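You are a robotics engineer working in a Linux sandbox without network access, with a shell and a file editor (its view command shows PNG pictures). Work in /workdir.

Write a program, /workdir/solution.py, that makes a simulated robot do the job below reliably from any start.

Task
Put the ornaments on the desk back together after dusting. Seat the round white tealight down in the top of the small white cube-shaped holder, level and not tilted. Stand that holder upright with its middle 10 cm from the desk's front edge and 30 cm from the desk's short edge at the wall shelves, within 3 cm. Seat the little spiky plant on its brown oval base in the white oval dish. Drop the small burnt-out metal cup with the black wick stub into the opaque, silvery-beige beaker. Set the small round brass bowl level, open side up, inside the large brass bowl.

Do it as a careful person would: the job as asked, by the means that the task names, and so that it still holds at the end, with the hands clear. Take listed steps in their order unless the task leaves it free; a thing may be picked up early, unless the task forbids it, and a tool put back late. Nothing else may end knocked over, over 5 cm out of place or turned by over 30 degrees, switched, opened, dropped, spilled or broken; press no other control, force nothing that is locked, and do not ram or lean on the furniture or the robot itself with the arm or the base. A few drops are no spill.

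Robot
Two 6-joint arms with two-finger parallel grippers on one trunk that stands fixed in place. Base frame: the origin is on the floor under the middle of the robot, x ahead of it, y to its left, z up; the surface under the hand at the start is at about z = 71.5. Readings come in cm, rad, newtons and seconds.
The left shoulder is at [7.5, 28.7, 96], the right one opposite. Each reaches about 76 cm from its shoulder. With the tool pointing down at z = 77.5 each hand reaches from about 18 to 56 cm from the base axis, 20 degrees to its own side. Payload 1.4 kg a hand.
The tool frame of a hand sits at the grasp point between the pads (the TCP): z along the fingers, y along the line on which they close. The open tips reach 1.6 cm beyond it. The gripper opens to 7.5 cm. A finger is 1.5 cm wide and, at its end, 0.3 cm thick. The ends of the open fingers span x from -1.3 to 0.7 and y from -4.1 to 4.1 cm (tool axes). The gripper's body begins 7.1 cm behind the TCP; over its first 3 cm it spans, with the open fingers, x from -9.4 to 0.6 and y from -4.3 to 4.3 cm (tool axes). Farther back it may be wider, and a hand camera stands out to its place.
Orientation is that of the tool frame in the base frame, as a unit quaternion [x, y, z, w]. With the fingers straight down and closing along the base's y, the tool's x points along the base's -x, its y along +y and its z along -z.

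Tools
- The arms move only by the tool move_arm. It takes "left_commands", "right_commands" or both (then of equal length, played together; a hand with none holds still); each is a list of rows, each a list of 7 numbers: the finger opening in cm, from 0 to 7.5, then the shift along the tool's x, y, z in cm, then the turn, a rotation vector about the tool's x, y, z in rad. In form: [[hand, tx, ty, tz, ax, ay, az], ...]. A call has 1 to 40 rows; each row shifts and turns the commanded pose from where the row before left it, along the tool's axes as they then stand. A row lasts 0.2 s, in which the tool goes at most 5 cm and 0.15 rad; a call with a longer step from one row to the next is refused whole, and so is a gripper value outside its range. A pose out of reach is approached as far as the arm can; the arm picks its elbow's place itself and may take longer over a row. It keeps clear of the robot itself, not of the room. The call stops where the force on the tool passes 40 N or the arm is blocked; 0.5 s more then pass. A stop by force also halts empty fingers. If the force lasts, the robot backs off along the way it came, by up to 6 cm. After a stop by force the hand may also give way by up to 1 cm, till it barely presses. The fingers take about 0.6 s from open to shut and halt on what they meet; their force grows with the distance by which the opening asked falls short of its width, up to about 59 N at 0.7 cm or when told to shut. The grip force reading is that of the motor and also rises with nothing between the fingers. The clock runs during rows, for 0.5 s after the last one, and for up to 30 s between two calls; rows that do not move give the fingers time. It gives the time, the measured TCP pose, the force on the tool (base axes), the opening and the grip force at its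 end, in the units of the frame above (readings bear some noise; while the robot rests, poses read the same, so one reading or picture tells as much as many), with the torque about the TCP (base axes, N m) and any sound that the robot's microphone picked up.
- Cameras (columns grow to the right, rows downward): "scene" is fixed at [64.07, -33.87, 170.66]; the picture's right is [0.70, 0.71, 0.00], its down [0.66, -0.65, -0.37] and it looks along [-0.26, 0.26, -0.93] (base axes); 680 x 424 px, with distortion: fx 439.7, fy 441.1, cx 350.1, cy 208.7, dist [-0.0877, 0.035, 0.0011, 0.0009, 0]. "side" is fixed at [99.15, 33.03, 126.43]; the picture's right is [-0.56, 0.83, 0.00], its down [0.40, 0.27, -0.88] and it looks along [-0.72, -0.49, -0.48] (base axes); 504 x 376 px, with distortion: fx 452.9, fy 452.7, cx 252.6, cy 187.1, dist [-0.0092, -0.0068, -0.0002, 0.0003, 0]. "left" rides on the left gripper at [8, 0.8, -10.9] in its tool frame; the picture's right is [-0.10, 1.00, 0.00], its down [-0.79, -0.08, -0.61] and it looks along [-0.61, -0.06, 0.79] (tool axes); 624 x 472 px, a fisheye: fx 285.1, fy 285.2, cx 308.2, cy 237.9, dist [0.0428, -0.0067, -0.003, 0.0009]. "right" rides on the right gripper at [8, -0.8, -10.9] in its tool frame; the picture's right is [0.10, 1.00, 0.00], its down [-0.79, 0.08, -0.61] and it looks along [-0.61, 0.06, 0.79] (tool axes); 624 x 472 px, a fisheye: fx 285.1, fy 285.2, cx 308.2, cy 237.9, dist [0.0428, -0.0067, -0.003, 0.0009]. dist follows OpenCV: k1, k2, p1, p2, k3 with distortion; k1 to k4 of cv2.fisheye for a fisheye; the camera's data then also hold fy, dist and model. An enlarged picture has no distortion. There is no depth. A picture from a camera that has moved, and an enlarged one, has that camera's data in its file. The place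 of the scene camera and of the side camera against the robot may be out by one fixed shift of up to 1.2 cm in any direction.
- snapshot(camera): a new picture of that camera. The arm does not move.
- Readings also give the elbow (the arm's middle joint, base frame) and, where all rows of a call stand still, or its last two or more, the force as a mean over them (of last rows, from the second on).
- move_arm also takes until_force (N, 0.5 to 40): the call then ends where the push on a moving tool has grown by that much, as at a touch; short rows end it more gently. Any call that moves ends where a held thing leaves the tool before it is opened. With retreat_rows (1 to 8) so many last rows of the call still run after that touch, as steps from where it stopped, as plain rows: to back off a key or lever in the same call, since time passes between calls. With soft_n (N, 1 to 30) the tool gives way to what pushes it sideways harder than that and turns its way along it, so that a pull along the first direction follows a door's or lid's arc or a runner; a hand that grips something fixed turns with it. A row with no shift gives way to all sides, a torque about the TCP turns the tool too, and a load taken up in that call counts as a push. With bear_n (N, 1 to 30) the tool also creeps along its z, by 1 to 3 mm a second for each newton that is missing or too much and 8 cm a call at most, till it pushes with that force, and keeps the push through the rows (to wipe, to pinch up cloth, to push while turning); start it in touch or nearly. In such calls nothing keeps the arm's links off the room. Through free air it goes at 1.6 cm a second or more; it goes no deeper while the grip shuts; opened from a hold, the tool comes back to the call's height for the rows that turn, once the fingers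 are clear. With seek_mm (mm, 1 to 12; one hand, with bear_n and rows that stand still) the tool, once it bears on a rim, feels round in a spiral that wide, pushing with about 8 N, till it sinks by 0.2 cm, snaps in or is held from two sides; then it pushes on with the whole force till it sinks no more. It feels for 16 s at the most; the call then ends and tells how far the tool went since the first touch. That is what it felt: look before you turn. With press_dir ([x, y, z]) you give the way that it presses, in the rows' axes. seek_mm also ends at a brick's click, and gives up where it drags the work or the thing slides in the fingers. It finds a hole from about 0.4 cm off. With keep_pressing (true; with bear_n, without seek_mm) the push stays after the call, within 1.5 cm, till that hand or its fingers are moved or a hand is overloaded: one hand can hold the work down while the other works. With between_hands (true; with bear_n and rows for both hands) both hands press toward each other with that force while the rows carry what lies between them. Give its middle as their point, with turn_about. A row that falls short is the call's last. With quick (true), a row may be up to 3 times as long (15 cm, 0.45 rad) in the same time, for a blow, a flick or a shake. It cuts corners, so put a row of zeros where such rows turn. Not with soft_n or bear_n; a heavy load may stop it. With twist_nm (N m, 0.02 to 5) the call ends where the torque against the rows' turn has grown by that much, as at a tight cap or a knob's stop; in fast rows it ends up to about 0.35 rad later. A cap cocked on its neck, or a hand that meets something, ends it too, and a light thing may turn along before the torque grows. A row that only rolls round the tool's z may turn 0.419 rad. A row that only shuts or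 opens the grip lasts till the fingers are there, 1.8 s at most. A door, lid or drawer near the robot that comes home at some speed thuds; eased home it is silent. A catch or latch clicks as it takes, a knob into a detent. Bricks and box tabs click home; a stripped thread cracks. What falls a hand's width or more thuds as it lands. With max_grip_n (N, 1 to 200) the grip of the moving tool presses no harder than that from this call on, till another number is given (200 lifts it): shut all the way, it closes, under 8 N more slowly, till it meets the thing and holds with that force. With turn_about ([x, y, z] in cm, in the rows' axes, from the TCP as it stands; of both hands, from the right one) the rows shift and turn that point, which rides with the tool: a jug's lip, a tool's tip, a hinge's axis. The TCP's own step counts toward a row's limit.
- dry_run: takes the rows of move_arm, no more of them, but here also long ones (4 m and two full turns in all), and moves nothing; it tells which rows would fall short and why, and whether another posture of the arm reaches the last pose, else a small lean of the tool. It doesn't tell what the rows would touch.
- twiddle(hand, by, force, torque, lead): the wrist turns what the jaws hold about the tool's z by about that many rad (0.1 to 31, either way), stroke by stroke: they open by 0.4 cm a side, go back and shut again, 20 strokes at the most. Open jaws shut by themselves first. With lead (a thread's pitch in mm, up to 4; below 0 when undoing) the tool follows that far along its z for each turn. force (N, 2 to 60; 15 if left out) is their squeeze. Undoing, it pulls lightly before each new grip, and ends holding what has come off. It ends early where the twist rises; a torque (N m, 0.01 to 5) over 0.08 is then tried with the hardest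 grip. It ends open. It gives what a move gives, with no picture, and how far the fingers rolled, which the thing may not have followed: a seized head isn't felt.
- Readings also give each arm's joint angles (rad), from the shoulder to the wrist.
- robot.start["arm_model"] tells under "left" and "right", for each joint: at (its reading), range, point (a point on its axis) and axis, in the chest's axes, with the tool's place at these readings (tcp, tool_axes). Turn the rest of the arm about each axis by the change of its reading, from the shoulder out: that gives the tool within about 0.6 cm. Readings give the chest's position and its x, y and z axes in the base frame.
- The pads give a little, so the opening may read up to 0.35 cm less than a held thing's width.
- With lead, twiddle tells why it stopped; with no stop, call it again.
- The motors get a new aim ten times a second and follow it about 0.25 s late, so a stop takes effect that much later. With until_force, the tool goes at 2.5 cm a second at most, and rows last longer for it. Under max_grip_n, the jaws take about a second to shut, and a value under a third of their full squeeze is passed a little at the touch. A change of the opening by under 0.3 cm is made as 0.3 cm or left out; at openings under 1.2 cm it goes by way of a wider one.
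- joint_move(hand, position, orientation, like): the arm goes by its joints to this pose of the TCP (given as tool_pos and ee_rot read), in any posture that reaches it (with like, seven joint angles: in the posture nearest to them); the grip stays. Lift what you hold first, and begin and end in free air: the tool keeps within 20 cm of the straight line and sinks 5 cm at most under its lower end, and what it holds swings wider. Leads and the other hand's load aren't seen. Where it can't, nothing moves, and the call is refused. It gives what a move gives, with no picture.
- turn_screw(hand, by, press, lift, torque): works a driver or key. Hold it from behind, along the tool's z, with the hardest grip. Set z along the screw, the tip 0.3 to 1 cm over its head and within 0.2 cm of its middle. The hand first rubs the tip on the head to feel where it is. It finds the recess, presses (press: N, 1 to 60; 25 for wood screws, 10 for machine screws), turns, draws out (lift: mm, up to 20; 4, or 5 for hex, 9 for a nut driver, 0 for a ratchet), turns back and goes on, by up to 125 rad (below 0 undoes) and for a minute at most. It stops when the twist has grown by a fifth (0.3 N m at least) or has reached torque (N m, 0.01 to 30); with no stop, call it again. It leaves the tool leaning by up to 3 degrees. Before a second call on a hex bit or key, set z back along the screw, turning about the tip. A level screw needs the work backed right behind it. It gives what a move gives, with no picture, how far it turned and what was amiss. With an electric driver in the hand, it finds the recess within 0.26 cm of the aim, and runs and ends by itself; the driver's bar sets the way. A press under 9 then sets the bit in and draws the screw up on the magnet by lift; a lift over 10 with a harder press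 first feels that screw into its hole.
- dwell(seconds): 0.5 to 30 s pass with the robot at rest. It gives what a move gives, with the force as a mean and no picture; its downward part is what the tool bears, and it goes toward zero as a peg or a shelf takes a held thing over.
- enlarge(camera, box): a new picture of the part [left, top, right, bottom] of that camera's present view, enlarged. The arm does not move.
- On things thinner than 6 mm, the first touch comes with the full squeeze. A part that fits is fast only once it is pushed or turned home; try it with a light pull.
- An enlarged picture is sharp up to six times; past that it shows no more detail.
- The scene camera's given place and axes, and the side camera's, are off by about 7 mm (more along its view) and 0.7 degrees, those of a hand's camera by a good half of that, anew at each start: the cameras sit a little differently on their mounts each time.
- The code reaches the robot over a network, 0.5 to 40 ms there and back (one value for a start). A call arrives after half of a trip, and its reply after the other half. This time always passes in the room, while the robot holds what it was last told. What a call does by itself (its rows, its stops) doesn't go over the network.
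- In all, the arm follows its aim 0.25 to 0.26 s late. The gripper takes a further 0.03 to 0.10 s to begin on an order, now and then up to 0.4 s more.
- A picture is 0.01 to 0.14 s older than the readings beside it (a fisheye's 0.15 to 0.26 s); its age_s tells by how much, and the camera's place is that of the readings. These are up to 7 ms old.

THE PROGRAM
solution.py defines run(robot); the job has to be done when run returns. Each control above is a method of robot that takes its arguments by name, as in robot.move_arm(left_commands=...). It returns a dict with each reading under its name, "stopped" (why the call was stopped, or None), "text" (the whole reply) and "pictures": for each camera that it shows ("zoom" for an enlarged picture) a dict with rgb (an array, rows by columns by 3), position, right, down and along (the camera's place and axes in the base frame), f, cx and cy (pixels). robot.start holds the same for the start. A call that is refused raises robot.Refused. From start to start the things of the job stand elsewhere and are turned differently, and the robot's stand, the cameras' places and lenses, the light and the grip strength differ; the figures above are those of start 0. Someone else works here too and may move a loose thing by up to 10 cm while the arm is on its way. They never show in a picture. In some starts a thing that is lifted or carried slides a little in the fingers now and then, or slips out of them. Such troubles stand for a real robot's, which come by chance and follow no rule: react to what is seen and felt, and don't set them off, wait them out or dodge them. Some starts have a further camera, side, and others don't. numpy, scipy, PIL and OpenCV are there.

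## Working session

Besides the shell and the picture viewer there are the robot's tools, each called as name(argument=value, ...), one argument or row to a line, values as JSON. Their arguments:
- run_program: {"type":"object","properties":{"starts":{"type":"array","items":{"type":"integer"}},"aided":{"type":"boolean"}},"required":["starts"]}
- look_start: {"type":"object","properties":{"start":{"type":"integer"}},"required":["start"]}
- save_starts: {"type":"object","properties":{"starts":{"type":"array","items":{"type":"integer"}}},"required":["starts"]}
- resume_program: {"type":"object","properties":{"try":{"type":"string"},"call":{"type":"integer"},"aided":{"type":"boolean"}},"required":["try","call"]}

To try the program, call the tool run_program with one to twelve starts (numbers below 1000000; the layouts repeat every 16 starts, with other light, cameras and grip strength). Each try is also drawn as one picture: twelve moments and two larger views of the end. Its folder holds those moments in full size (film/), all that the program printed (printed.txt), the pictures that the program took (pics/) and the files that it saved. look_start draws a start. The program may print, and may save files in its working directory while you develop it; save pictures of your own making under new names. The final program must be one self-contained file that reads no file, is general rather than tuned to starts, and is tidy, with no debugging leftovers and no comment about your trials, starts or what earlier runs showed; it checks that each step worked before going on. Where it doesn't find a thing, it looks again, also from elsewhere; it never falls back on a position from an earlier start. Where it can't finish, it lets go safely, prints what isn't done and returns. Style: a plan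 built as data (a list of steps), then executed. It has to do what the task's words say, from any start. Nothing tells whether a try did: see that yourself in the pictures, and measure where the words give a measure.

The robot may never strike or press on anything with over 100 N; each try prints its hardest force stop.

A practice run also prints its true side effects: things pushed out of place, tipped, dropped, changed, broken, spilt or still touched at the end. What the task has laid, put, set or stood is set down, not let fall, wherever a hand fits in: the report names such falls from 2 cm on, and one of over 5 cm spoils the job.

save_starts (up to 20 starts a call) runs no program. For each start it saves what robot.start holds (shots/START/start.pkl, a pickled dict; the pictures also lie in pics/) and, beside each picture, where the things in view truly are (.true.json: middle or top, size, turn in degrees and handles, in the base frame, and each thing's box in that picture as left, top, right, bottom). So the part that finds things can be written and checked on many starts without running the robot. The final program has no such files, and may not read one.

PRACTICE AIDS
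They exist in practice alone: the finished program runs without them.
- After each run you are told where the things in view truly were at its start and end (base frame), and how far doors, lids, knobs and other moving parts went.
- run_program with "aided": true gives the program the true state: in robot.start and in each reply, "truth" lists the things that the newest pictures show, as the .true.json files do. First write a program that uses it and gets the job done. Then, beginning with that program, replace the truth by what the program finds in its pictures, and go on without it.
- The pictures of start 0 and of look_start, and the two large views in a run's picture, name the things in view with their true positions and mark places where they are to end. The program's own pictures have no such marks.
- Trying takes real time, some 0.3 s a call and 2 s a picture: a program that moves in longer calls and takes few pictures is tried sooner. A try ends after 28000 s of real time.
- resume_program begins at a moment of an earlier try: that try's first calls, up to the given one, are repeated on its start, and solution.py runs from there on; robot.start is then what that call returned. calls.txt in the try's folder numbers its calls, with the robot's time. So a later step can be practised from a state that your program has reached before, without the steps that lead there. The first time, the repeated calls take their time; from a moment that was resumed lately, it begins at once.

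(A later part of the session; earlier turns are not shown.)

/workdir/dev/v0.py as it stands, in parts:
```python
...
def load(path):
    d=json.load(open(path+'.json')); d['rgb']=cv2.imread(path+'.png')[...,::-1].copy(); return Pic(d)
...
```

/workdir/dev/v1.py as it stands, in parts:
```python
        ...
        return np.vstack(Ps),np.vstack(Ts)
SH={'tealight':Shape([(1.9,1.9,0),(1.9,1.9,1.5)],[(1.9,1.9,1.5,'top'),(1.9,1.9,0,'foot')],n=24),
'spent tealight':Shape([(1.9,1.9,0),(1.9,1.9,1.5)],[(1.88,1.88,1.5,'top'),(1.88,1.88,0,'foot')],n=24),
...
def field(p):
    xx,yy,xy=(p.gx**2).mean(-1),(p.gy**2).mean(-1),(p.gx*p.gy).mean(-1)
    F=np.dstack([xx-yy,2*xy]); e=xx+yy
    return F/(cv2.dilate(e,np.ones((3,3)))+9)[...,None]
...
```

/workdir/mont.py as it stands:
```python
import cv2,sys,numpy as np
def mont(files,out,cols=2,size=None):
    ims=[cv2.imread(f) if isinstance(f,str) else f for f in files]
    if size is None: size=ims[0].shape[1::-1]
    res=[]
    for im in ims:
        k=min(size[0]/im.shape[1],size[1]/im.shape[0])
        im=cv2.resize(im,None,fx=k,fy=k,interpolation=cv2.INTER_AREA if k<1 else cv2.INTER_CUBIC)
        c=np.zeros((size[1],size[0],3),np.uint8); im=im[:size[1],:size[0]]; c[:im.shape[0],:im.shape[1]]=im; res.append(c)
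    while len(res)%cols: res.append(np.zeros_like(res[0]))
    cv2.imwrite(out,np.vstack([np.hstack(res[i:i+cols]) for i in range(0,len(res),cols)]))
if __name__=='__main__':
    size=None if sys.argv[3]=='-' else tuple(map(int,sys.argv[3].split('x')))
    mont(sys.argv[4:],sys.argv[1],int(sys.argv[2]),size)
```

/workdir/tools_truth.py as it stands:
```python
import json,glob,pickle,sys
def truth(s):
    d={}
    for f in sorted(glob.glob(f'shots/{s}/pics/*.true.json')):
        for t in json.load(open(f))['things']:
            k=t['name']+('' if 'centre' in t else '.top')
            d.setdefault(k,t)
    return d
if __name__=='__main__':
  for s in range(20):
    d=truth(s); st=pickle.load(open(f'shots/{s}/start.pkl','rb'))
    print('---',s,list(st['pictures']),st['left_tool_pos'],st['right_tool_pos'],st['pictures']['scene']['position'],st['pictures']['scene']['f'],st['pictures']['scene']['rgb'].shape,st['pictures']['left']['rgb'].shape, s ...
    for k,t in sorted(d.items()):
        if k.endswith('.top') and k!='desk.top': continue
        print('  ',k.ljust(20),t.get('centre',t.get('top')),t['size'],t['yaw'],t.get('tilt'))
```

```bash
cd /workdir; cat > dev/p1_geom.py <<'E'
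"""Put the ornaments on the desk back together.

The fixed camera maps the desk. A hand's camera is matched against that map before every close
move, which gives the hand's true pose and notices things that were moved. The job is the list
PLAN; each step is checked by sight and repeated if it does not hold.

Lengths are in cm, angles in rad, poses are 4 x 4 matrices in the frame of the map.
"""
from dataclasses import dataclass, field
from functools import cached_property
from itertools import product

import cv2
import numpy as np
from scipy.spatial.transform import Rotation

DESK_Z = 71.5
UP = np.array([0.0, 0.0, 1.0])
DEG = np.pi / 180


class Trouble(Exception):
    """What was seen or felt does not agree with what the step expects."""


# ---------------------------------------------------------------- geometry

def turn(vector):
    return Rotation.from_rotvec(vector).as_matrix()


def turn_vector(matrix):
    return Rotation.from_matrix(matrix).as_rotvec()


def pose(position=(0, 0, 0), rotation=np.eye(3)):
    position, rotation = np.asarray(position, float), np.asarray(rotation, float)
    out = np.zeros(np.broadcast_shapes(position.shape[:-1], rotation.shape[:-2]) + (4, 4))
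    out[..., :3, :3], out[..., :3, 3], out[..., 3, 3] = rotation, position, 1
    return out


def standing(x, y, z, yaw=0.0):
    return pose([x, y, z], turn(yaw * UP))


def inverse(placed):
    back = np.swapaxes(placed[..., :3, :3], -1, -2)
    return pose(-(back @ placed[..., :3, 3:])[..., 0], back)


def carry(placed, points):
    """Points given in a pose's own frame, seen from outside."""
    points = np.asarray(points, float)
    if placed.ndim == 2:
        return points @ placed[:3, :3].T + placed[:3, 3]
    return points @ np.swapaxes(placed[..., :3, :3], -1, -2) + placed[..., None, :3, 3]


def shifted(placed, shift):
    out = placed.copy()
    out[..., :3, 3] += shift
    return out


def nudged(placed, change, pivot):
    """A pose shifted by change[:3] and turned by change[3:] about a point."""
    return pose(pivot + change[:3], turn(change[3:])) @ pose(-pivot) @ placed


def yaw_of(placed):
    return np.arctan2(placed[1, 0], placed[0, 0])


def tilt_of(placed):
    return np.arccos(np.clip(placed[2, 2], -1, 1))


def length(vectors):
    return np.linalg.norm(vectors, axis=-1)


def unit(vectors):
    return vectors / (length(vectors)[..., None] + 1e-12)


def wrap(angle):
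    return (angle + np.pi) % (2 * np.pi) - np.pi


# ---------------------------------------------------------------- the things

@dataclass
class Shape:
    """An upright body made of level rings (half length, half width, height), foot first."""
    wall: list
    rims: list = field(default_factory=list)      # rings that show as lines from above
    hollow: list = field(default_factory=list)    # inner rings, floor first
    marks: list = field(default_factory=list)     # rings that show inside the hollow
    power: float = 2                              # 2 is round or oval, more is squarer
    symmetry: float = 0                           # turn after which it looks the same; 0: any
    tuft: "Shape" = None
    offset: float = 0                             # of the rings' middle along x

    @property
    def height(self):
        return self.wall[-1][2]

    @property
    def floor(self):
        return self.hollow[0][2]

    @property
    def radius(self):
        return max(ring[0] for ring in self.wall) * 2 ** (0.5 - 1 / self.power)

    def ring(self, a, b, z, count=48):
        angle = (np.arange(count) + 0.5) * 2 * np.pi / count
        c, s = np.cos(angle), np.sin(angle)
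        k = (abs(c) ** self.power + abs(s) ** self.power) ** (-1 / self.power)
        return np.c_[self.offset + a * c * k, b * s * k, np.full(count, z)]

    def beyond(self, rings, points):
        """Level distance of points outside a stack of rings; negative inside."""
        a, b, z = np.transpose(rings)
        x, y = abs(points[..., 0] - self.offset), abs(points[..., 1])
        a, b = np.interp(points[..., 2], z, a), np.interp(points[..., 2], z, b)
        size = ((x / a) ** self.power + (y / b) ** self.power) ** (1 / self.power) + 1e-9
        slope = np.hypot((x / a / size) ** (self.power - 1) / a, (y / b / size) ** (self.power - 1) / b)
        return np.maximum((size - 1) / (slope + 1e-9), -b)

    def distance(self, points):
        """Rough distance of points from the material; negative within it."""
        side, above = self.beyond(self.wall, points), points[..., 2] - self.height
        if self.hollow:
            side = np.maximum(side, np.minimum(-self.beyond(self.hollow, points), points[..., 2] - self.floor))
        above = np.maximum(above, self.wall[0][2] - points[..., 2])
        gap = np.where((side > 0) & (above > 0), np.hypot(side, above), np.maximum(side, above))
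        return np.minimum(gap, self.tuft.distance(points)) if self.tuft else gap

    @cached_property
    def skin(self):
        """Points of the wall in rows by height, with their outward normals."""
        a, b, z = np.transpose(self.wall)
        levels = np.linspace(z[0], z[-1], max(4, int(2.5 * (z[-1] - z[0]))))
        grid = np.array([self.ring(np.interp(h, z, a), np.interp(h, z, b), h) for h in levels])
        around = np.roll(grid, -1, 1) - np.roll(grid, 1, 1)
        return grid, unit(np.cross(around, np.gradient(grid, axis=0)))

    def outline(self, eye):
        """Points on the lines seen from eye, and the lines' directions there."""
        grid, normals = self.skin
        facing = (normals * unit(eye - grid)).sum(-1)
        points, tangents = [], []
        for after, step in ((np.roll(facing, -1, 1), np.roll(grid, -1, 1) - grid),
                            (np.r_[facing[1:], facing[-1:]], np.r_[grid[1:], grid[-1:]] - grid)):
            flips = facing * after < 0
            share = facing[flips] / (facing[flips] - after[flips])
            points.append(grid[flips] + share[:, None] * step[flips])
            tangents.append(unit(np.cross(normals[flips], eye - points[-1])))
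        for ring in [self.wall[0]] + self.rims + self.marks:
            line = self.ring(*ring)
            shown = facing[0] > 0.1 if ring is self.wall[0] else np.ones(len(line), bool)
            if ring in self.marks:
                exits = line + (eye - line) * (self.height - ring[2]) / max(eye[2] - ring[2], 1e-3)
                shown = self.beyond(self.hollow, exits) < -0.1
            points.append(line[shown])
            tangents.append(unit(np.roll(line, -1, 0) - np.roll(line, 1, 0))[shown])
        return np.vstack(points), np.vstack(tangents)

    def hides(self, points, eye):
        """Which points lie behind the body."""
        ways = unit(eye - points)
        nearest = ((UP * self.height / 2 - points) * ways).sum(1)
        span = np.hypot(self.radius, self.height) * np.linspace(-1, 1, 48)
        path = points[:, None] + np.maximum(nearest[:, None] + span, 0.15)[..., None] * ways[:, None]
        low = (path[..., 2] < self.height) & (path[..., 2] > 0)
        inside = self.beyond(self.wall, path) < 0.1
        if not self.hollow:
            return (inside & low).any(1)
        return ((inside[:, 1:] != inside[:, :-1]) & low[:, 1:]).any(1)


class DeskShape:
    """The desk's front edge (along -y) and its short edge (along x), from their corner."""
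    THICKNESS = 2.5

    def outline(self, eye):
        points, tangents = [], []
        for along, reach, face_shows in ((np.array([0, -1.0, 0]), 100, eye[0] < 0),
                                         (np.array([1.0, 0, 0]), 38, eye[1] > 0)):
            points.append(np.arange(1.0, reach)[:, None] * along - UP * self.THICKNESS * face_shows)
            tangents.append(np.tile(along, (reach - 1, 1)))
        return np.vstack(points), np.vstack(tangents)


SHAPES = {
    "tealight": Shape(wall=[(1.9, 1.9, 0), (1.9, 1.9, 1.5)], rims=[(1.9, 1.9, 1.5)]),
    "burnt-out cup": Shape(wall=[(1.88, 1.88, 0), (1.88, 1.88, 1.5)], rims=[(1.87, 1.87, 1.5)],
                           hollow=[(1.83, 1.83, 0.05), (1.83, 1.83, 1.5)], marks=[(0.55, 0.55, 0.1)]),
    "holder": Shape(wall=[(2.22, 2.22, 0), (2.6, 2.6, 6.0)], rims=[(2.6, 2.6, 5.9), (2.25, 2.25, 5.95)],
                    hollow=[(2.1, 2.1, 3.8), (2.25, 2.25, 6.0)], power=14, symmetry=np.pi / 2),
    "plant": Shape(wall=[(4.0, 1.8, 0), (4.6, 2.35, 1.5), (5.0, 2.7, 3.0), (5.1, 2.7, 4.5), (4.6, 2.3, 5.6),
                         (3.0, 1.5, 6.5), (0.3, 0.2, 7.0)], symmetry=np.pi,
                   tuft=Shape(wall=[(0.7, 0.7, 6.0), (1.2, 1.2, 8.5), (2.8, 2.8, 11.5)], offset=3.0)),
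    "dish": Shape(wall=[(5.5, 3.0, 0), (8.3, 4.5, 2.0), (9.85, 5.3, 5.4)], rims=[(9.85, 5.3, 5.4), (9.45, 5.05, 5.5)],
                  hollow=[(5.0, 2.75, 0.6), (7.9, 4.2, 2.2), (9.45, 5.05, 5.5)], symmetry=np.pi),
    "beaker": Shape(wall=[(3.6, 3.6, 0), (4.2, 4.2, 3.0), (4.25, 4.25, 6.0), (4.0, 4.0, 9.5)],
                    rims=[(4.0, 4.0, 9.5), (3.7, 3.7, 9.5)], hollow=[(3.4, 3.4, 1.1), (3.7, 3.7, 9.5)]),
    "small bowl": Shape(wall=[(2.8, 2.8, 0), (5.0, 5.0, 1.3), (6.6, 6.6, 3.2), (7.5, 7.5, 5.3)], rims=[(7.5, 7.5, 5.3)],
                        hollow=[(2.7, 2.7, 0.3), (4.9, 4.9, 1.5), (6.4, 6.4, 3.3), (7.3, 7.3, 5.3)]),
    "large bowl": Shape(wall=[(3.9, 3.9, 0), (7.0, 7.0, 1.8), (9.25, 9.25, 4.5), (10.5, 10.5, 7.5)],
                        rims=[(10.5, 10.5, 7.5)],
                        hollow=[(3.8, 3.8, 0.4), (6.85, 6.85, 2.1), (9.0, 9.0, 4.6), (10.25, 10.25, 7.5)]),
    "desk": DeskShape(),
}

# One finger as slices (z, least x, greatest x, thickness) in the tool frame, tip first.
FINGER = np.array([(1.6, -0.8, 0.7, 0.3), (0.0, -2.4, 0.7, 0.55), (-1.5, -3.8, 0.7, 0.95),
                   (-3.0, -5.6, 0.7, 1.55), (-4.4, -9.4, 0.7, 2.3), (-6.0, -9.4, 0.7, 2.3)])


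def finger_points(gap, side):
    z = np.linspace(FINGER[0, 0], FINGER[-1, 0], 9)
    low, high, thick = (np.interp(-z, -FINGER[:, 0], column) for column in FINGER.T[1:])
    return np.array([(low[i] + share * (high[i] - low[i]), side * (gap / 2 + outer * thick[i]), z[i])
                     for i, share, outer in product(range(len(z)), (0, 0.5, 1), (0, 1))])


BODY_POINTS = np.array(list(product(np.linspace(-9.4, 0.6, 5), np.linspace(-4.3, 4.3, 5), (-6.6, -9.0))))
REAR_POINTS = np.array(list(product((7.3, 9.0, 10.7), (-2.2, 0, 2.2), (-10.3, -13.0)))
                       + list(product((1.5, 4.5), (-1, 1), (-11.7,)))
                       + list(product((-8.0, -4.3, -0.6), (-3.5, 3.5), (-14.0, -19.0))))


def hand_points(gap):
    return np.vstack([finger_points(gap, -1), finger_points(gap, 1), BODY_POINTS, REAR_POINTS])


E
cat > dev/p2_vision.py <<'E'
# ---------------------------------------------------------------- pictures

def look_up(image, pixels):
    """Interpolated values of an image at any array of pixel places; zero outside."""
    flat = np.asarray(pixels, np.float32).reshape(-1, 2)
    padded = np.vstack([flat, np.zeros((1024 - len(flat) % 1024, 2), np.float32)]).reshape(-1, 1024, 2)
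    values = cv2.remap(image, padded, None, cv2.INTER_LINEAR)
    return values.reshape((-1,) + image.shape[2:])[:len(flat)].reshape(pixels.shape[:-1] + image.shape[2:])


def blur(image, sigma):
    return cv2.GaussianBlur(image, (0, 0), sigma)


class Edges:
    """The gradients of an image, and how strong one must be to stand out of the grain."""

    def __init__(self, rgb):
        smooth = blur(rgb.astype(np.float32), 0.9)
        self.dx, self.dy = cv2.Sobel(smooth, -1, 1, 0) / 8, cv2.Sobel(smooth, -1, 0, 1) / 8
        self.power = (self.dx ** 2 + self.dy ** 2).mean(-1)
        lit = (smooth.max(-1) < 245) & (smooth.min(-1) > 60)
        self.grain = np.clip(2.5 * np.sqrt(np.percentile(self.power[lit], 30)), 1.0, 3.0) if lit.any() else 2.0

    @cached_property
    def directions(self):
        """Edge directions as doubled angles, nearly of length one whatever the contrast."""
        doubled = np.dstack([(self.dx ** 2 - self.dy ** 2).mean(-1), 2 * (self.dx * self.dy).mean(-1)])
        return doubled / (cv2.dilate(self.power, np.ones((3, 3))) + self.grain ** 2)[..., None]

    def across(self, pixels, normals, reach):
        """Offsets along the normals at which edges run the right way, and their weights."""
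        steps = np.arange(-reach - 1, reach + 1.5)
        places = pixels[:, None] + steps[:, None] * normals[:, None]
        dx, dy = look_up(self.dx, places), look_up(self.dy, places)
        nx, ny = normals[:, 0, None, None], normals[:, 1, None, None]
        right = np.sqrt(((dx * nx + dy * ny) ** 2).mean(-1))
        wrong = np.sqrt(((dy * nx - dx * ny) ** 2).mean(-1))[:, 1:-1]
        before, here, after = right[:, :-2], right[:, 1:-1], right[:, 2:]
        peak = (here > before) & (here >= after)
        offsets = steps[1:-1] + peak * 0.5 * (before - after) / np.minimum(before - 2 * here + after, -1e-6)
        strength = np.maximum(here - 1.5 * wrong, 0) ** 2
        return offsets, peak * strength / (strength + self.grain ** 2)


def doubled_angle(normals):
    return np.c_[normals[:, 0] ** 2 - normals[:, 1] ** 2, 2 * normals[:, 0] * normals[:, 1]]


class Picture:
    """One picture with its lens. Points are given in the camera's own frame."""

    def __init__(self, data):
        self.rgb = data["rgb"]
        axes = np.array([data["right"], data["down"], data["along"]], float).T
        self.stated_pose = pose(data["position"], Rotation.from_matrix(axes).as_matrix())
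        self.focal = np.array([data["f"], data.get("fy", data["f"])])
        self.middle = np.array([data["cx"], data["cy"]])
        self.distortion = data.get("dist")
        self.fisheye = data.get("model") == "fisheye"
        self.free = np.zeros(self.rgb.shape[:2], np.uint8)
        self.free[3:-3, 3:-3] = 1
        if self.fisheye:
            dark = cv2.morphologyEx((self.rgb.max(-1) < 12).astype(np.uint8), cv2.MORPH_OPEN, np.ones((7, 7)))
            self.free[cv2.dilate(dark, np.ones((11, 11))) > 0] = 0

    @cached_property
    def edges(self):
        return Edges(self.rgb)

    def project(self, points):
        if self.fisheye:
            off = length(points[..., :2]) + 1e-9
            angle = np.minimum(np.arctan2(off, points[..., 2]), 1.6)
            flat = points[..., :2] * (angle * np.polyval([*self.distortion[::-1], 1], angle ** 2) / off)[..., None]
        else:
            flat = np.clip(points[..., :2] / np.maximum(points[..., 2:], 1e-3), -4, 4)
            if self.distortion is not None:
                k1, k2, p1, p2, k3 = self.distortion
                x, y = flat[..., 0], flat[..., 1]
                r = x * x + y * y
                k = 1 + r * (k1 + r * (k2 + r * k3))
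                flat = np.stack([x * k + 2 * p1 * x * y + p2 * (r + 2 * x * x),
                                 y * k + 2 * p2 * x * y + p1 * (r + 2 * y * y)], -1)
        return flat * self.focal + self.middle

    def shows(self, pixels):
        return look_up(self.free, pixels) > 0

    def cover(self, points):
        """Leave out the part of the picture that a body with these points takes up."""
        pixels = self.project(points[points[:, 2] > 0.5])
        hull = cv2.convexHull(pixels.round().astype(np.int32))
        cv2.fillConvexPoly(self.free, hull, 0)
        cv2.polylines(self.free, [hull], True, 0, max(2, int(0.03 * self.focal[0])))


@dataclass
class Line:
    """The visible outline of one thing in one picture, in the thing's frame."""
    name: str
    picture: Picture
    points: np.ndarray
    tangents: np.ndarray
    weights: np.ndarray


class View:
    """Pictures from one camera pose, and the matching of outlines against them."""

    def __init__(self, pictures, camera):
        self.pictures, self.camera = pictures, camera

    def pixels(self, picture, points):
        return picture.project(carry(inverse(self.camera), points))

    def colours(self, points):
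        """Colours at points of the room, from the last picture that shows each; NaN if none."""
        out = np.full(points.shape, np.nan, np.float32)
        for picture in self.pictures:
            pixels = self.pixels(picture, points)
            shown = picture.shows(pixels)
            out[shown] = look_up(picture.rgb, pixels[shown])
        return out

    def unhidden(self, points, places, own=None):
        free = np.ones(len(points), bool)
        for name, placed in places.items():
            if name not in (own, "desk"):
                back = inverse(placed)
                free &= ~SHAPES[name].hides(carry(back, points), carry(back, self.camera[:3, 3]))
        return free

    def lines(self, name, places):
        """A thing's outline, each part in the last picture that shows it."""
        placed = places[name]
        points, tangents = SHAPES[name].outline(carry(inverse(placed), self.camera[:3, 3]))
        left = self.unhidden(carry(placed, points), places, name)
        found = []
        for picture in reversed(self.pictures):
            pixels = self.pixels(picture, carry(placed, points))
            take = left & picture.shows(pixels)
            if take.any():
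                crowd = (length(pixels[take, None] - pixels[take]) < 2.5).sum(1)
                found.append(Line(name, picture, points[take], tangents[take], 1 / crowd))
            left &= ~take
        return found

    def trace(self, line, placed):
        """A line's points in the room, their pixels and normals, and pixels per cm of shift."""
        points = carry(placed, line.points)
        pixels = self.pixels(line.picture, points)
        slope = np.stack([(self.pixels(line.picture, points + step) - pixels) / 0.01
                          for step in 0.01 * np.eye(3)], -1)
        along = unit((slope @ (line.tangents @ placed[:3, :3].T)[..., None])[..., 0])
        return points, pixels, np.c_[-along[:, 1], along[:, 0]], slope

    def support(self, name, places):
        """The share of a thing's visible outline that has edges under it, and the visible share."""
        total = backed = shown = 0.0
        for line in self.lines(name, places):
            _, pixels, normals, _ = self.trace(line, places[name])
            offsets, weights = line.picture.edges.across(pixels, normals, 2)
            backed += line.weights @ (weights * np.exp(-(offsets / 2.2) ** 4)).max(1)
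            total += line.weights.sum()
            shown += len(line.points)
        whole = len(SHAPES[name].outline(carry(inverse(places[name]), self.camera[:3, 3]))[0])
        return backed / max(total, 1e-9), shown / whole

    def search(self, lines, places, spread, pivot):
        """The joint shift and turn of these lines that best brings them onto edges."""
        random = np.random.default_rng(0)
        traced = [(line, *self.trace(line, places[line.name])) for line in lines]
        best = np.zeros((1, 6))
        for count, scale, sigma, keep in ((3000, 1.0, 4.0, 30), (1500, 0.35, 2.8, 12), (600, 0.12, 1.6, 1)):
            tries = best[random.integers(len(best), size=count)] + scale * random.normal(size=(count, 6))
            tries[:len(best)] = best
            changes, score, fields = (tries * spread).astype(np.float32), np.zeros(count), {}
            for line, points, pixels, normals, slope in traced:
                if line.picture not in fields:
                    fields[line.picture] = blur(line.picture.edges.directions, sigma) * sigma
                motion = np.concatenate([slope, np.cross((points - pivot)[:, None], slope)], -1)
                moved = pixels + (changes @ motion.reshape(-1, 6).T).reshape(count, -1, 2)
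                wanted = doubled_angle(normals) * line.weights[:, None]
                score += look_up(fields[line.picture], moved).reshape(count, -1) @ wanted.ravel()
            best = tries[np.argsort(0.1 * (tries ** 2).sum(1) - score)[:keep]]
        return best[0] * spread

    def fit(self, places, spreads, camera_spread=None, pivot=None, reaches=(7, 5, 4, 3, 3, 2)):
        """Adjust the things named in spreads, and the camera about pivot, to the edges.

        A spread holds the expected error of three shifts and three turns; 0 keeps one fixed.
        """
        lines = [line for name in spreads for line in self.lines(name, places)]
        slots = {name: slice(6 * i + 6, 6 * i + 12) for i, name in enumerate(spreads)}
        pivot = self.camera[:3, 3].copy() if pivot is None else pivot
        prior = np.concatenate([np.zeros(6) if camera_spread is None else camera_spread, *spreads.values()])
        stiffness, total = 1 / np.maximum(prior, 1e-6) ** 2, np.zeros(len(prior))
        for reach in reaches if lines else ():
            rows, found = [], []
            for line in lines:
                points, pixels, normals, slope = self.trace(line, places[line.name])
                push = (normals[:, None] @ slope)[:, 0]
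                row = np.zeros((len(points), len(prior)))
                row[:, :6] = -np.c_[push, np.cross(points - pivot, push)]
                row[:, slots[line.name]] = np.c_[push, np.cross(points - places[line.name][:3, 3], push)]
                rows.append(row)
                found.append((*line.picture.edges.across(pixels, normals, reach), line.weights))
            rows, change = np.vstack(rows), np.zeros(len(prior))
            offsets, strengths, weights = map(np.concatenate, zip(*found))
            for _ in range(5):
                pull = strengths * np.exp(-0.5 * ((offsets - (rows @ change)[:, None]) / (0.45 * reach)) ** 2)
                mass = pull.sum(1) + 1e-9
                weighted = rows.T * (0.3 * weights * mass / (mass + 0.2))
                change = np.linalg.solve(weighted @ rows + np.diag(stiffness),
                                         weighted @ ((pull * offsets).sum(1) / mass) - stiffness * total)
            total += change
            self.camera = nudged(self.camera, change[:6], pivot)
            for name, slot in slots.items():
                places[name] = nudged(places[name], change[slot], places[name][:3, 3])


def spread_of(level=0.0, height=0.0, tilt=0.0, yaw=0.0):
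    return np.array([level, level, height, tilt, tilt, yaw])


E
cat > dev/common.py <<'E'
import sys,pickle,glob,json,os,time
sys.path[:0]=['/workdir','/workdir/dev']
from mont import mont
from tools_truth import truth as _truth
for f in sorted(glob.glob('/workdir/dev/p[0-9]_*.py')): exec(compile(open(f).read(),f,'exec'))
np.set_printoptions(precision=2,suppress=True,linewidth=200)
NAMES={'tealight':'tealight','spent tealight':'burnt-out cup','tealight holder':'holder','air plant':'plant','oval dish':'dish','candle glass':'beaker','small metal bowl':'small bowl','large metal bowl':'large bowl'}
def true_places(s):
    l=s%16; d={}
    for k in (l,l+16):
        if os.path.exists(f'/workdir/shots/{k}'): d={**_truth(k),**d}
    P={NAMES[k]:standing(*t['centre'][:2],71.5,t['yaw']*DEG) for k,t in d.items() if k in NAMES}
    if 'large bowl' not in P: P['large bowl']=standing(*d['metal bowl.top']['top'][:2],71.5)
    if 'dish' not in P: P['dish']=standing(*d['white dish.top']['top'][:2],71.5,d['white dish.top']['yaw']*DEG)
    c=d['desk.top']['top'] if 'desk.top' in d else [66.5,-35]
    P['desk']=standing(c[0]-42.5,c[1]+75,71.5)
    return P
def draw(view,places,picture=None,k=1,names=None):
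    picture=picture or view.pictures[0]; v=View([picture],view.camera)
    im=picture.rgb[...,::-1].copy(); im[picture.free==0]=im[picture.free==0]*.7+[50,0,0]
    im=cv2.resize(im,None,fx=k,fy=k,interpolation=cv2.INTER_CUBIC)
    for n in names or places:
        for l in v.lines(n,places):
            _,px,nr,_=v.trace(l,places[n]); o,w=picture.edges.across(px,nr,2); s=(w*np.exp(-(o/2.2)**4)).max(1)
            for u,g in zip(px,s): cv2.circle(im,tuple(int(t) for t in ((u+.5)*k-.5).round()),1,(0,200,0) if g>.4 else (0,0,255),-1)
    return im
E
cat > dev/t4.py <<'E'
from common import *
import itertools
def handview(l):
    h=l['tag']; p=Picture(l['pic']); tool=pose(l['read'][h+'_tool_pos'],Rotation.from_quat(l['read'][h+'_ee_rot']).as_matrix())
    M=inverse(p.stated_pose)@tool; g=l['read'][h+'_finger_gap']
    for pts in (finger_points(g,-1),finger_points(g,1),np.vstack([BODY_POINTS*[1,1.3,1],[[0,-3,-16],[0,3,-16]]])): p.cover(carry(M,pts))
    return View([p],p.stated_pose.copy()),tool
if __name__=='__main__':
  out=[];ims=[]
  for run,s in [('003',0),('004',0)]+[('005',s) for s in range(1,13)]:
    L=pickle.load(open(f'runs/{run}_start{s}/log.pkl','rb'))['log']; P=true_places(s); res=[]
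    for l in L:
        if l['tag'] not in ('left','right'): continue
        v,tool=handview(l); pl=dict(P); t=time.time(); piv=tool[:3,3]
        lines=[x for n in pl for x in v.lines(n,pl)]
        if not lines: continue
        ch=v.search(lines,pl,spread_of(.7,.7,3*DEG,3*DEG),piv); v.camera=nudged(v.camera,-ch,piv)
        v.fit(pl,{n:spread_of(.04,0,0,.01*(n!='desk')) for n in pl},spread_of(1,1,3*DEG,3*DEG),piv)
        E=v.camera@inverse(v.pictures[0].stated_pose); sup={n:v.support(n,pl) for n in pl}
        m=np.average([a for a,b in sup.values()],weights=[b for a,b in sup.values()])
        res.append((l['tag'][0],carry(E,piv)-piv,turn_vector(E[:3,:3])/DEG,round(m,2)))
        out.append((s,v.camera,l,m))
        if run=='005' and s in(3,8) : ims.append(draw(v,pl))
    if run=='005': print(s,' | '.join(f'{r[0]} {r[1].round(1)} {r[2].round(1)} {r[3]}' for r in (res[0],res[2],res[-3],res[-1])),round(time.time()-t,2))
  pickle.dump(out,open('dev/views.pkl','wb'))
  mont([ims[i] for i in (0,2,4,7,11,13)],'pics/a.png',3,(520,394))
E
python3 dev/t4.py
```

```text
1 l [-0.1  1.1 -1.9] [ 4.1  1.9 -2.9] 0.76 | l [ 0.5 -0.3 -0.2] [ 0.3  1.4 -4.7] 0.7 | r [-0.1 -0.1 -0.2] [0.6 0.2 1. ] 0.84 | r [-0.4  0.1 -0.1] [-0.6 -0.   1.9] 0.71 0.14
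2 l [ 0.4  0.9 -0.3] [ 0.2  0.4 -1.4] 0.75 | l [ 0.2  0.5 -0.3] [-2.2 -0.5 -1.7] 0.75 | r [-0.2  0.3  0.6] [-0.6  0.1  0.5] 0.79 | r [-1.1 -0.   0.1] [-1.8 -0.1  0.2] 0.72 0.13
3 l [0.5 0.7 0.3] [-1.   1.   1.3] 0.64 | l [0.5 0.1 0.3] [-1.   1.4  1.3] 0.68 | r [0.2 0.2 0.1] [1.9 0.1 2.3] 0.84 | r [-0.4  0.  -0.1] [-0.1  0.4  3.3] 0.71 0.17
4 l [-0.6 -0.2  1.3] [ 1.4 -2.6  1.1] 0.76 | l [ 0.  -0.5  0.8] [ 1.5 -2.5 -1.1] 0.73 | r [0.3 0.  0. ] [ 0.9  1.6 -6.6] 0.83 | r [-0.2  0.1 -0.3] [ 1.4  3.6 -4.1] 0.64 0.15
5 l [0.1 0.5 0.9] [ 1.  -1.1  1.1] 0.73 | l [ 0.9 -0.3  0.5] [ 1.  -0.5 -1.4] 0.62 | r [ 0.7  0.5 -1. ] [-1.6  2.6  0.5] 0.7 | r [ 0.2  0.4 -0.9] [-2.7  0.6  0.6] 0.62 0.15
6 l [-0.6  1.7  0.3] [ 0.7  0.3 -1.3] 0.75 | l [-0.3 -0.   0.5] [ 0.2  0.3 -4.1] 0.74 | r [-0.7 -0.4  0.4] [-0.1  3.5  4.4] 0.82 | r [-0.1 -1.7 -0.2] [-3.3  3.2  5.2] 0.73 0.17
7 l [-0.7  0.   1. ] [-0.3 -1.   0.9] 0.73 | l [-0.1 -0.5  0.9] [ 0.3 -1.8 -0.7] 0.67 | r [-0.2 -0.6  0.4] [1.4 1.7 3.4] 0.87 | r [ 0.1 -1.2 -0.3] [-2.7  1.8  5. ] 0.71 0.16
8 l [-0.6  0.7  0.4] [ 0.1 -0.5  1.4] 0.73 | l [0.4 0.3 0.4] [-0.2 -0.2 -0.1] 0.59 | r [ 0.3  0.5 -0.2] [ 1.5 -1.4 -2.9] 0.77 | r [-0.2  0.6  0.4] [ 2.   0.7 -1.4] 0.57 0.17
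9 l [-0.   0.7  0.8] [ 1.2 -2.7 -1.8] 0.67 | l [-0.  -0.2  0.6] [ 1.2 -2.5 -4.3] 0.71 | r [ 0.2  0.  -0. ] [-0.4  3.7 -0.5] 0.79 | r [-0.1 -0.5 -0.5] [-2.2  3.1 -0.1] 0.72 0.14
10 l [0.3 1.2 0.1] [1.9 2.2 1.7] 0.72 | l [-0.2  0.2 -0.2] [-0.3  2.5  0.7] 0.69 | r [-0.3 -0.2  0.1] [0.7 1.5 0.9] 0.84 | r [-0.  -0.9 -0.4] [-1.8  1.2  1.3] 0.7 0.14
11 l [-0.1  0.8 -0.1] [ 1.  -0.8  2.7] 0.7 | l [ 0.1 -0.4 -0.1] [0.3 0.1 1.1] 0.67 | r [ 0.4  0.1 -0.7] [ 0.7 -2.9 -0.1] 0.79 | r [0.2 0.7 0. ] [ 1.6 -2.6  0.6] 0.66 0.14
12 l [-0.1 -0.2  0.3] [-2.6 -1.9  0.7] 0.64 | l [ 0.4 -0.5  0.5] [-2.3 -1.5 -0.1] 0.66 | r [ 0.5  0.2 -0.8] [-0.8 -1.   1. ] 0.82 | r [ 0.5  0.8 -0.6] [-1.4 -1.4  0.9] 0.67 0.14
```

View /workdir/pics/a.png

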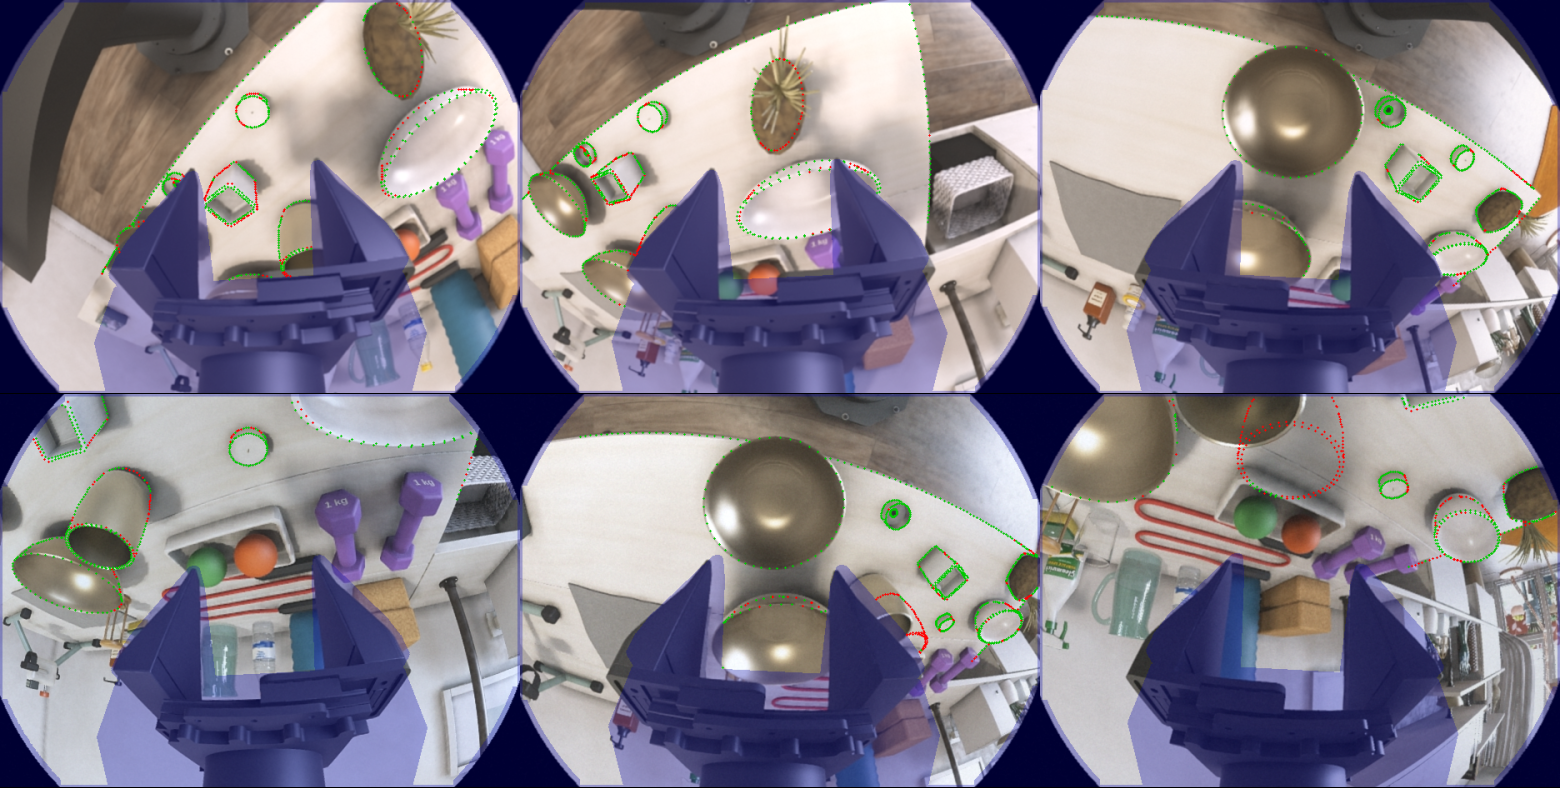

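```bash
cd /workdir; cat > dev/t5.py <<'E'
from common import *
from t4 import handview
import copy
V=[]
for s,cam,l,m in pickle.load(open('dev/views.pkl','rb')):
    v,tool=handview(l); v.camera=cam; pl=true_places(s)
    if s in(5,8): del pl['beaker']
    v.pictures[0].edges; 
    if s and len(V)%7 in (1,5) and 0: continue
    V.append((v,pl))
print(len(V))
def score(name,use):
    t=0
    for v,pl,mask in use:
        P,T=SHAPES[name].outline(carry(inverse(pl[name]),v.camera[:3,3])); l=Line(name,v.pictures[0],P,T,None)
        _,px,nr,_=v.trace(l,pl[name]); ok=l.picture.shows(px)&(look_up(mask,px)>0)
        if ok.sum()<10: continue
        o,w=l.picture.edges.across(px[ok],nr[ok],5); t+=(w*(np.exp(-(o/1.2)**2)+.5*np.exp(-(o/3.5)**2))).max(1).mean()*ok.mean().round(1)**0
    return t/len(use)
def mk(name,p):
    if name=='tealight': return Shape(wall=[(p[0],p[0],0),(p[1],p[1],p[2])],rims=[(p[1],p[1],p[2])])
    if name=='burnt-out cup': return Shape(wall=[(p[0],p[0],0),(p[1],p[1],p[2])],rims=[(p[1],p[1],p[2])],hollow=[(1.83,1.83,.05),(1.83,1.83,p[2])],marks=[(p[3],p[3],p[4])])
    if name=='holder': return Shape(wall=[(p[0],p[0],0),(p[1],p[1],6)],rims=[(p[1],p[1],p[2]),(p[3],p[3],p[4])],hollow=[(2.1,2.1,3.8),(2.25,2.25,6)],marks=[(p[5],p[5],p[6])],power=p[7]*20)
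    if name=='plant': return Shape(wall=[(p[2*i],p[2*i+1],z) for i,z in enumerate((0,1.5,3,4.5,5.6,6.5))]+[(.3,.2,p[12])],offset=p[13])
    if name=='dish': return Shape(wall=[(p[0],p[1],0),(p[2],p[3],2),(p[10],p[11],4),(p[4],p[5],p[6])],rims=[(p[4],p[5],p[6]),(p[7],p[8],p[9])])
    if name=='beaker': return Shape(wall=[(p[0],p[0],0),(p[1],p[1],1.5),(p[2],p[2],4),(p[3],p[3],7),(p[4],p[4],p[5])],rims=[(p[4],p[4],p[5]),(p[6],p[6],p[5])])
    if name=='small bowl': return Shape(wall=[(p[0],p[0],0),(p[1],p[1],1.3),(p[2],p[2],2.7),(p[3],p[3],4),(p[4],p[4],p[5])],rims=[(p[4],p[4],p[5])])
    if name=='large bowl': return Shape(wall=[(p[0],p[0],0),(p[1],p[1],1.8),(p[2],p[2],3.8),(p[3],p[3],5.7),(p[4],p[4],p[5])],rims=[(p[4],p[4],p[5])])
P0={'tealight':[1.9,1.9,1.5],'burnt-out cup':[1.88,1.88,1.5,.55,.1],'holder':[2.22,2.6,5.9,2.25,5.95,2.1,3.8,.7],'plant':[4,1.8,4.6,2.35,5,2.7,5.1,2.7,4.6,2.3,3,1.5,7,0],
'dish':[5.5,3,8.3,4.5,9.85,5.3,5.4,9.45,5.05,5.5,9.5,5.1],'beaker':[3.6,4,4.25,4.2,4,9.5,3.7],'small bowl':[2.8,5,6.3,7,7.5,5.3],'large bowl':[3.9,7,8.8,9.8,10.5,7.5]}
orig=dict(SHAPES)
for rnd in range(2):
  for name,p in P0.items():
    use=[]
    for v,pl in V:
        if name not in pl: continue
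        d=length(pl[name][:3,3]-v.camera[:3,3])
        if d>(30 if SHAPES[name].radius<4 else 42): continue
        SH=SHAPES[name]; SHAPES[name]=orig[name]; a,b=v.support(name,pl); SHAPES[name]=SH
        if b<.6 or a<.25: continue
        mask=np.ones(v.pictures[0].free.shape,np.uint8); use.append((v,pl,mask))
    use=use[::max(1,len(use)//22)]
    p=np.array(p,float); SHAPES[name]=mk(name,p); best=b0=score(name,use)
    for step in (.2,.1,.1,.04,.02):
        for i in range(len(p)):
            for sg in (1,-1):
                while True:
                    q=p.copy(); q[i]+=sg*step; SHAPES[name]=mk(name,q); sc=score(name,use)
                    if sc>best+1e-3 and abs(q[i]-P0[name][i])<.7: best,p=sc,q
                    else: break
    SHAPES[name]=mk(name,p); P0[name]=p; print(name,len(use),round(b0,2),round(best,2),p,flush=True)
  for v,pl in V: v.fit(pl,{n:spread_of(.04,0,0,.01*(n!='desk')) for n in pl},spread_of(1,1,3*DEG,3*DEG),reaches=(3,2))
E
time python3 dev/t5.py
```

```text
122
tealight 14 0.84 1.06 [1.22 1.84 1.3 ]
burnt-out cup 21 1.02 1.12 [1.2  1.84 1.56 0.55 0.2 ]
holder 20 0.87 0.93 [2.28 2.6  5.9  2.23 5.93 2.1  4.04 1.04]
plant 35 0.62 0.88 [ 3.4   1.8   4.96  2.55  5.04  2.7   5.32  3.    5.14  2.46  2.4   1.3   7.   -0.1 ]
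dish 27 0.7 0.89 [6.1  3.6  8.5  4.6  9.85 5.34 5.46 9.85 5.25 5.5  9.7  5.5 ]
beaker 26 0.87 1.05 [3.3  4.16 4.17 4.16 3.7  9.48 3.7 ]
small bowl 26 1.07 1.14 [2.8  5.3  6.56 7.02 7.5  5.4 ]
large bowl 15 0.83 1.06 [ 3.9   7.56  9.2  10.26 10.58  7.5 ]
tealight 14 1.22 1.23 [0.82 1.84 1.32]
burnt-out cup 21 1.14 1.17 [0.6  1.82 1.56 0.55 0.18]
holder 21 0.97 0.97 [2.28 2.6  5.9  2.23 5.93 2.1  4.   1.24]
plant 31 1.02 1.08 [ 3.    1.8   4.78  2.61  5.14  2.76  5.28  3.    5.14  2.46  2.16  1.3   7.   -0.1 ]
dish 27 0.98 1.02 [6.3  3.6  8.5  4.66 9.85 5.46 5.42 9.81 5.21 5.62 9.7  5.5 ]
beaker 25 1.15 1.15 [3.3  4.16 4.17 4.16 3.7  9.48 3.7 ]
small bowl 27 1.16 1.17 [2.8  5.3  6.6  7.02 7.5  5.42]
large bowl 15 1.1 1.11 [ 3.9   7.58  9.2  10.24 10.58  7.5 ]
real	0m35.212s
user	0m40.570s
sys	0m0.828s
```

```bash
cd /workdir; python3 - <<'E'
import re
s=open('dev/p1_geom.py').read()
a=s.index('SHAPES = {'); b=s.index('    "desk": DeskShape(),')
s=s[:a]+'''SHAPES = {
    "tealight": Shape(wall=[(1.85, 1.85, 0), (1.87, 1.87, 1.45)], rims=[(1.87, 1.87, 1.45)]),
    "burnt-out cup": Shape(wall=[(1.85, 1.85, 0), (1.87, 1.87, 1.5)], rims=[(1.85, 1.85, 1.5)],
                           hollow=[(1.8, 1.8, 0.05), (1.82, 1.82, 1.5)], marks=[(0.55, 0.55, 0.15)]),
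    "holder": Shape(wall=[(2.25, 2.25, 0), (2.6, 2.6, 6.0)], rims=[(2.6, 2.6, 5.9), (2.24, 2.24, 5.93)],
                    hollow=[(2.1, 2.1, 3.8), (2.24, 2.24, 6.0)], power=18, symmetry=np.pi / 2),
    "plant": Shape(wall=[(3.8, 1.8, 0), (4.8, 2.55, 1.5), (5.1, 2.75, 3.0), (5.3, 2.9, 4.5), (5.0, 2.45, 5.6),
                         (2.6, 1.4, 6.5), (0.3, 0.2, 7.0)], symmetry=np.pi, offset=-0.1,
                   tuft=Shape(wall=[(0.7, 0.7, 6.0), (1.2, 1.2, 8.5), (2.8, 2.8, 11.5)], offset=3.0)),
    "dish": Shape(wall=[(6.1, 3.5, 0), (8.5, 4.65, 2.0), (9.7, 5.35, 4.0), (9.85, 5.35, 5.45)],
                  rims=[(9.85, 5.35, 5.45), (9.45, 5.05, 5.5)],
                  hollow=[(5.0, 2.75, 0.6), (7.9, 4.2, 2.2), (9.2, 4.95, 4.0), (9.45, 5.05, 5.5)], symmetry=np.pi),
    "beaker": Shape(wall=[(3.5, 3.5, 0), (4.1, 4.1, 1.5), (4.2, 4.2, 4.0), (4.16, 4.16, 7.0), (3.97, 3.97, 9.5)],
                    rims=[(3.97, 3.97, 9.5), (3.7, 3.7, 9.5)], hollow=[(3.4, 3.4, 1.1), (3.7, 3.7, 9.5)]),
    "small bowl": Shape(wall=[(2.8, 2.8, 0), (5.3, 5.3, 1.3), (6.55, 6.55, 2.7), (7.15, 7.15, 4.0), (7.5, 7.5, 5.35)],
                        rims=[(7.5, 7.5, 5.35)],
                        hollow=[(2.7, 2.7, 0.3), (5.2, 5.2, 1.5), (6.4, 6.4, 2.8), (7.3, 7.3, 5.35)]),
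    "large bowl": Shape(wall=[(3.9, 3.9, 0), (7.5, 7.5, 1.8), (9.2, 9.2, 3.8), (10.15, 10.15, 5.7), (10.55, 10.55, 7.5)],
                        rims=[(10.55, 10.55, 7.5)],
                        hollow=[(3.8, 3.8, 0.4), (7.3, 7.3, 2.1), (9.0, 9.0, 3.9), (9.9, 9.9, 5.7), (10.3, 10.3, 7.5)]),
'''+s[b:]
open('dev/p1_geom.py','w').write(s)
E
cat > dev/t6.py <<'E'
from common import *
P=true_places(0); ims=[]
def ld(i):
    d=json.load(open(f'runs/002_start0/pics/{i:03d}_zoom.json')); d['rgb']=cv2.imread(f'runs/002_start0/pics/{i:03d}_zoom.png')[...,::-1].copy(); return Picture(d)
L=pickle.load(open('runs/004_start0/log.pkl','rb'))['log']
for p,n,k in ((ld(9),'tealight',3),(ld(1),'tealight',3),(ld(12),'burnt-out cup',3),(ld(14),'small bowl',1.3),(ld(15),'dish',1),(ld(7),'dish',1),(Picture(L[11]['pic']),'large bowl',1.1),(Picture(L[13]['pic']),'holder',1),(ld(13),'beaker',1.2)):
    v=View([p],p.stated_pose.copy()); pl={n:P[n]}; piv=P[n][:3,3]
    for sp in (1.2,.3):
        pl[n]=nudged(pl[n],v.search(v.lines(n,pl),pl,spread_of(sp,sp*.5,.01,.01),piv),piv)
    v.fit(pl,{n:spread_of(1,1,.03,.03)},reaches=(8,6,4,3,2)); print(n,pl[n][:3,3]-P[n][:3,3],v.support(n,pl))
    im=draw(v,pl,k=k); c=(v.pixels(p,pl[n][:3,3]+UP*SHAPES[n].height/2)*k); ims.append(cv2.getRectSubPix(im,(520,380),tuple(map(float,c))))
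mont(ims,'pics/a.png',3)
E
python3 dev/t6.py
```

```text
tealight [0.31 0.81 0.63] (np.float64(0.7947766945170839), 1.0)
tealight [0.38 0.61 0.42] (np.float64(0.8482659157763265), 1.0)
burnt-out cup [ 0.14  1.31 -1.04] (np.float64(0.30186065756526353), 1.0)
small bowl [0.38 1.07 0.66] (np.float64(0.8007966677305663), 1.0)
dish [-0.3   0.41  0.17] (np.float64(0.7320445196886265), 0.4748201438848921)
dish [ 0.41 -0.01  1.67] (np.float64(0.7215100481283825), 0.952)
large bowl [0.48 0.22 1.44] (np.float64(0.7467418533721485), 1.0)
holder [0.09 1.39 0.3 ] (np.float64(0.6634243901262948), 1.0)
beaker [0.31 0.86 0.58] (np.float64(0.798677312737148), 1.0)
```

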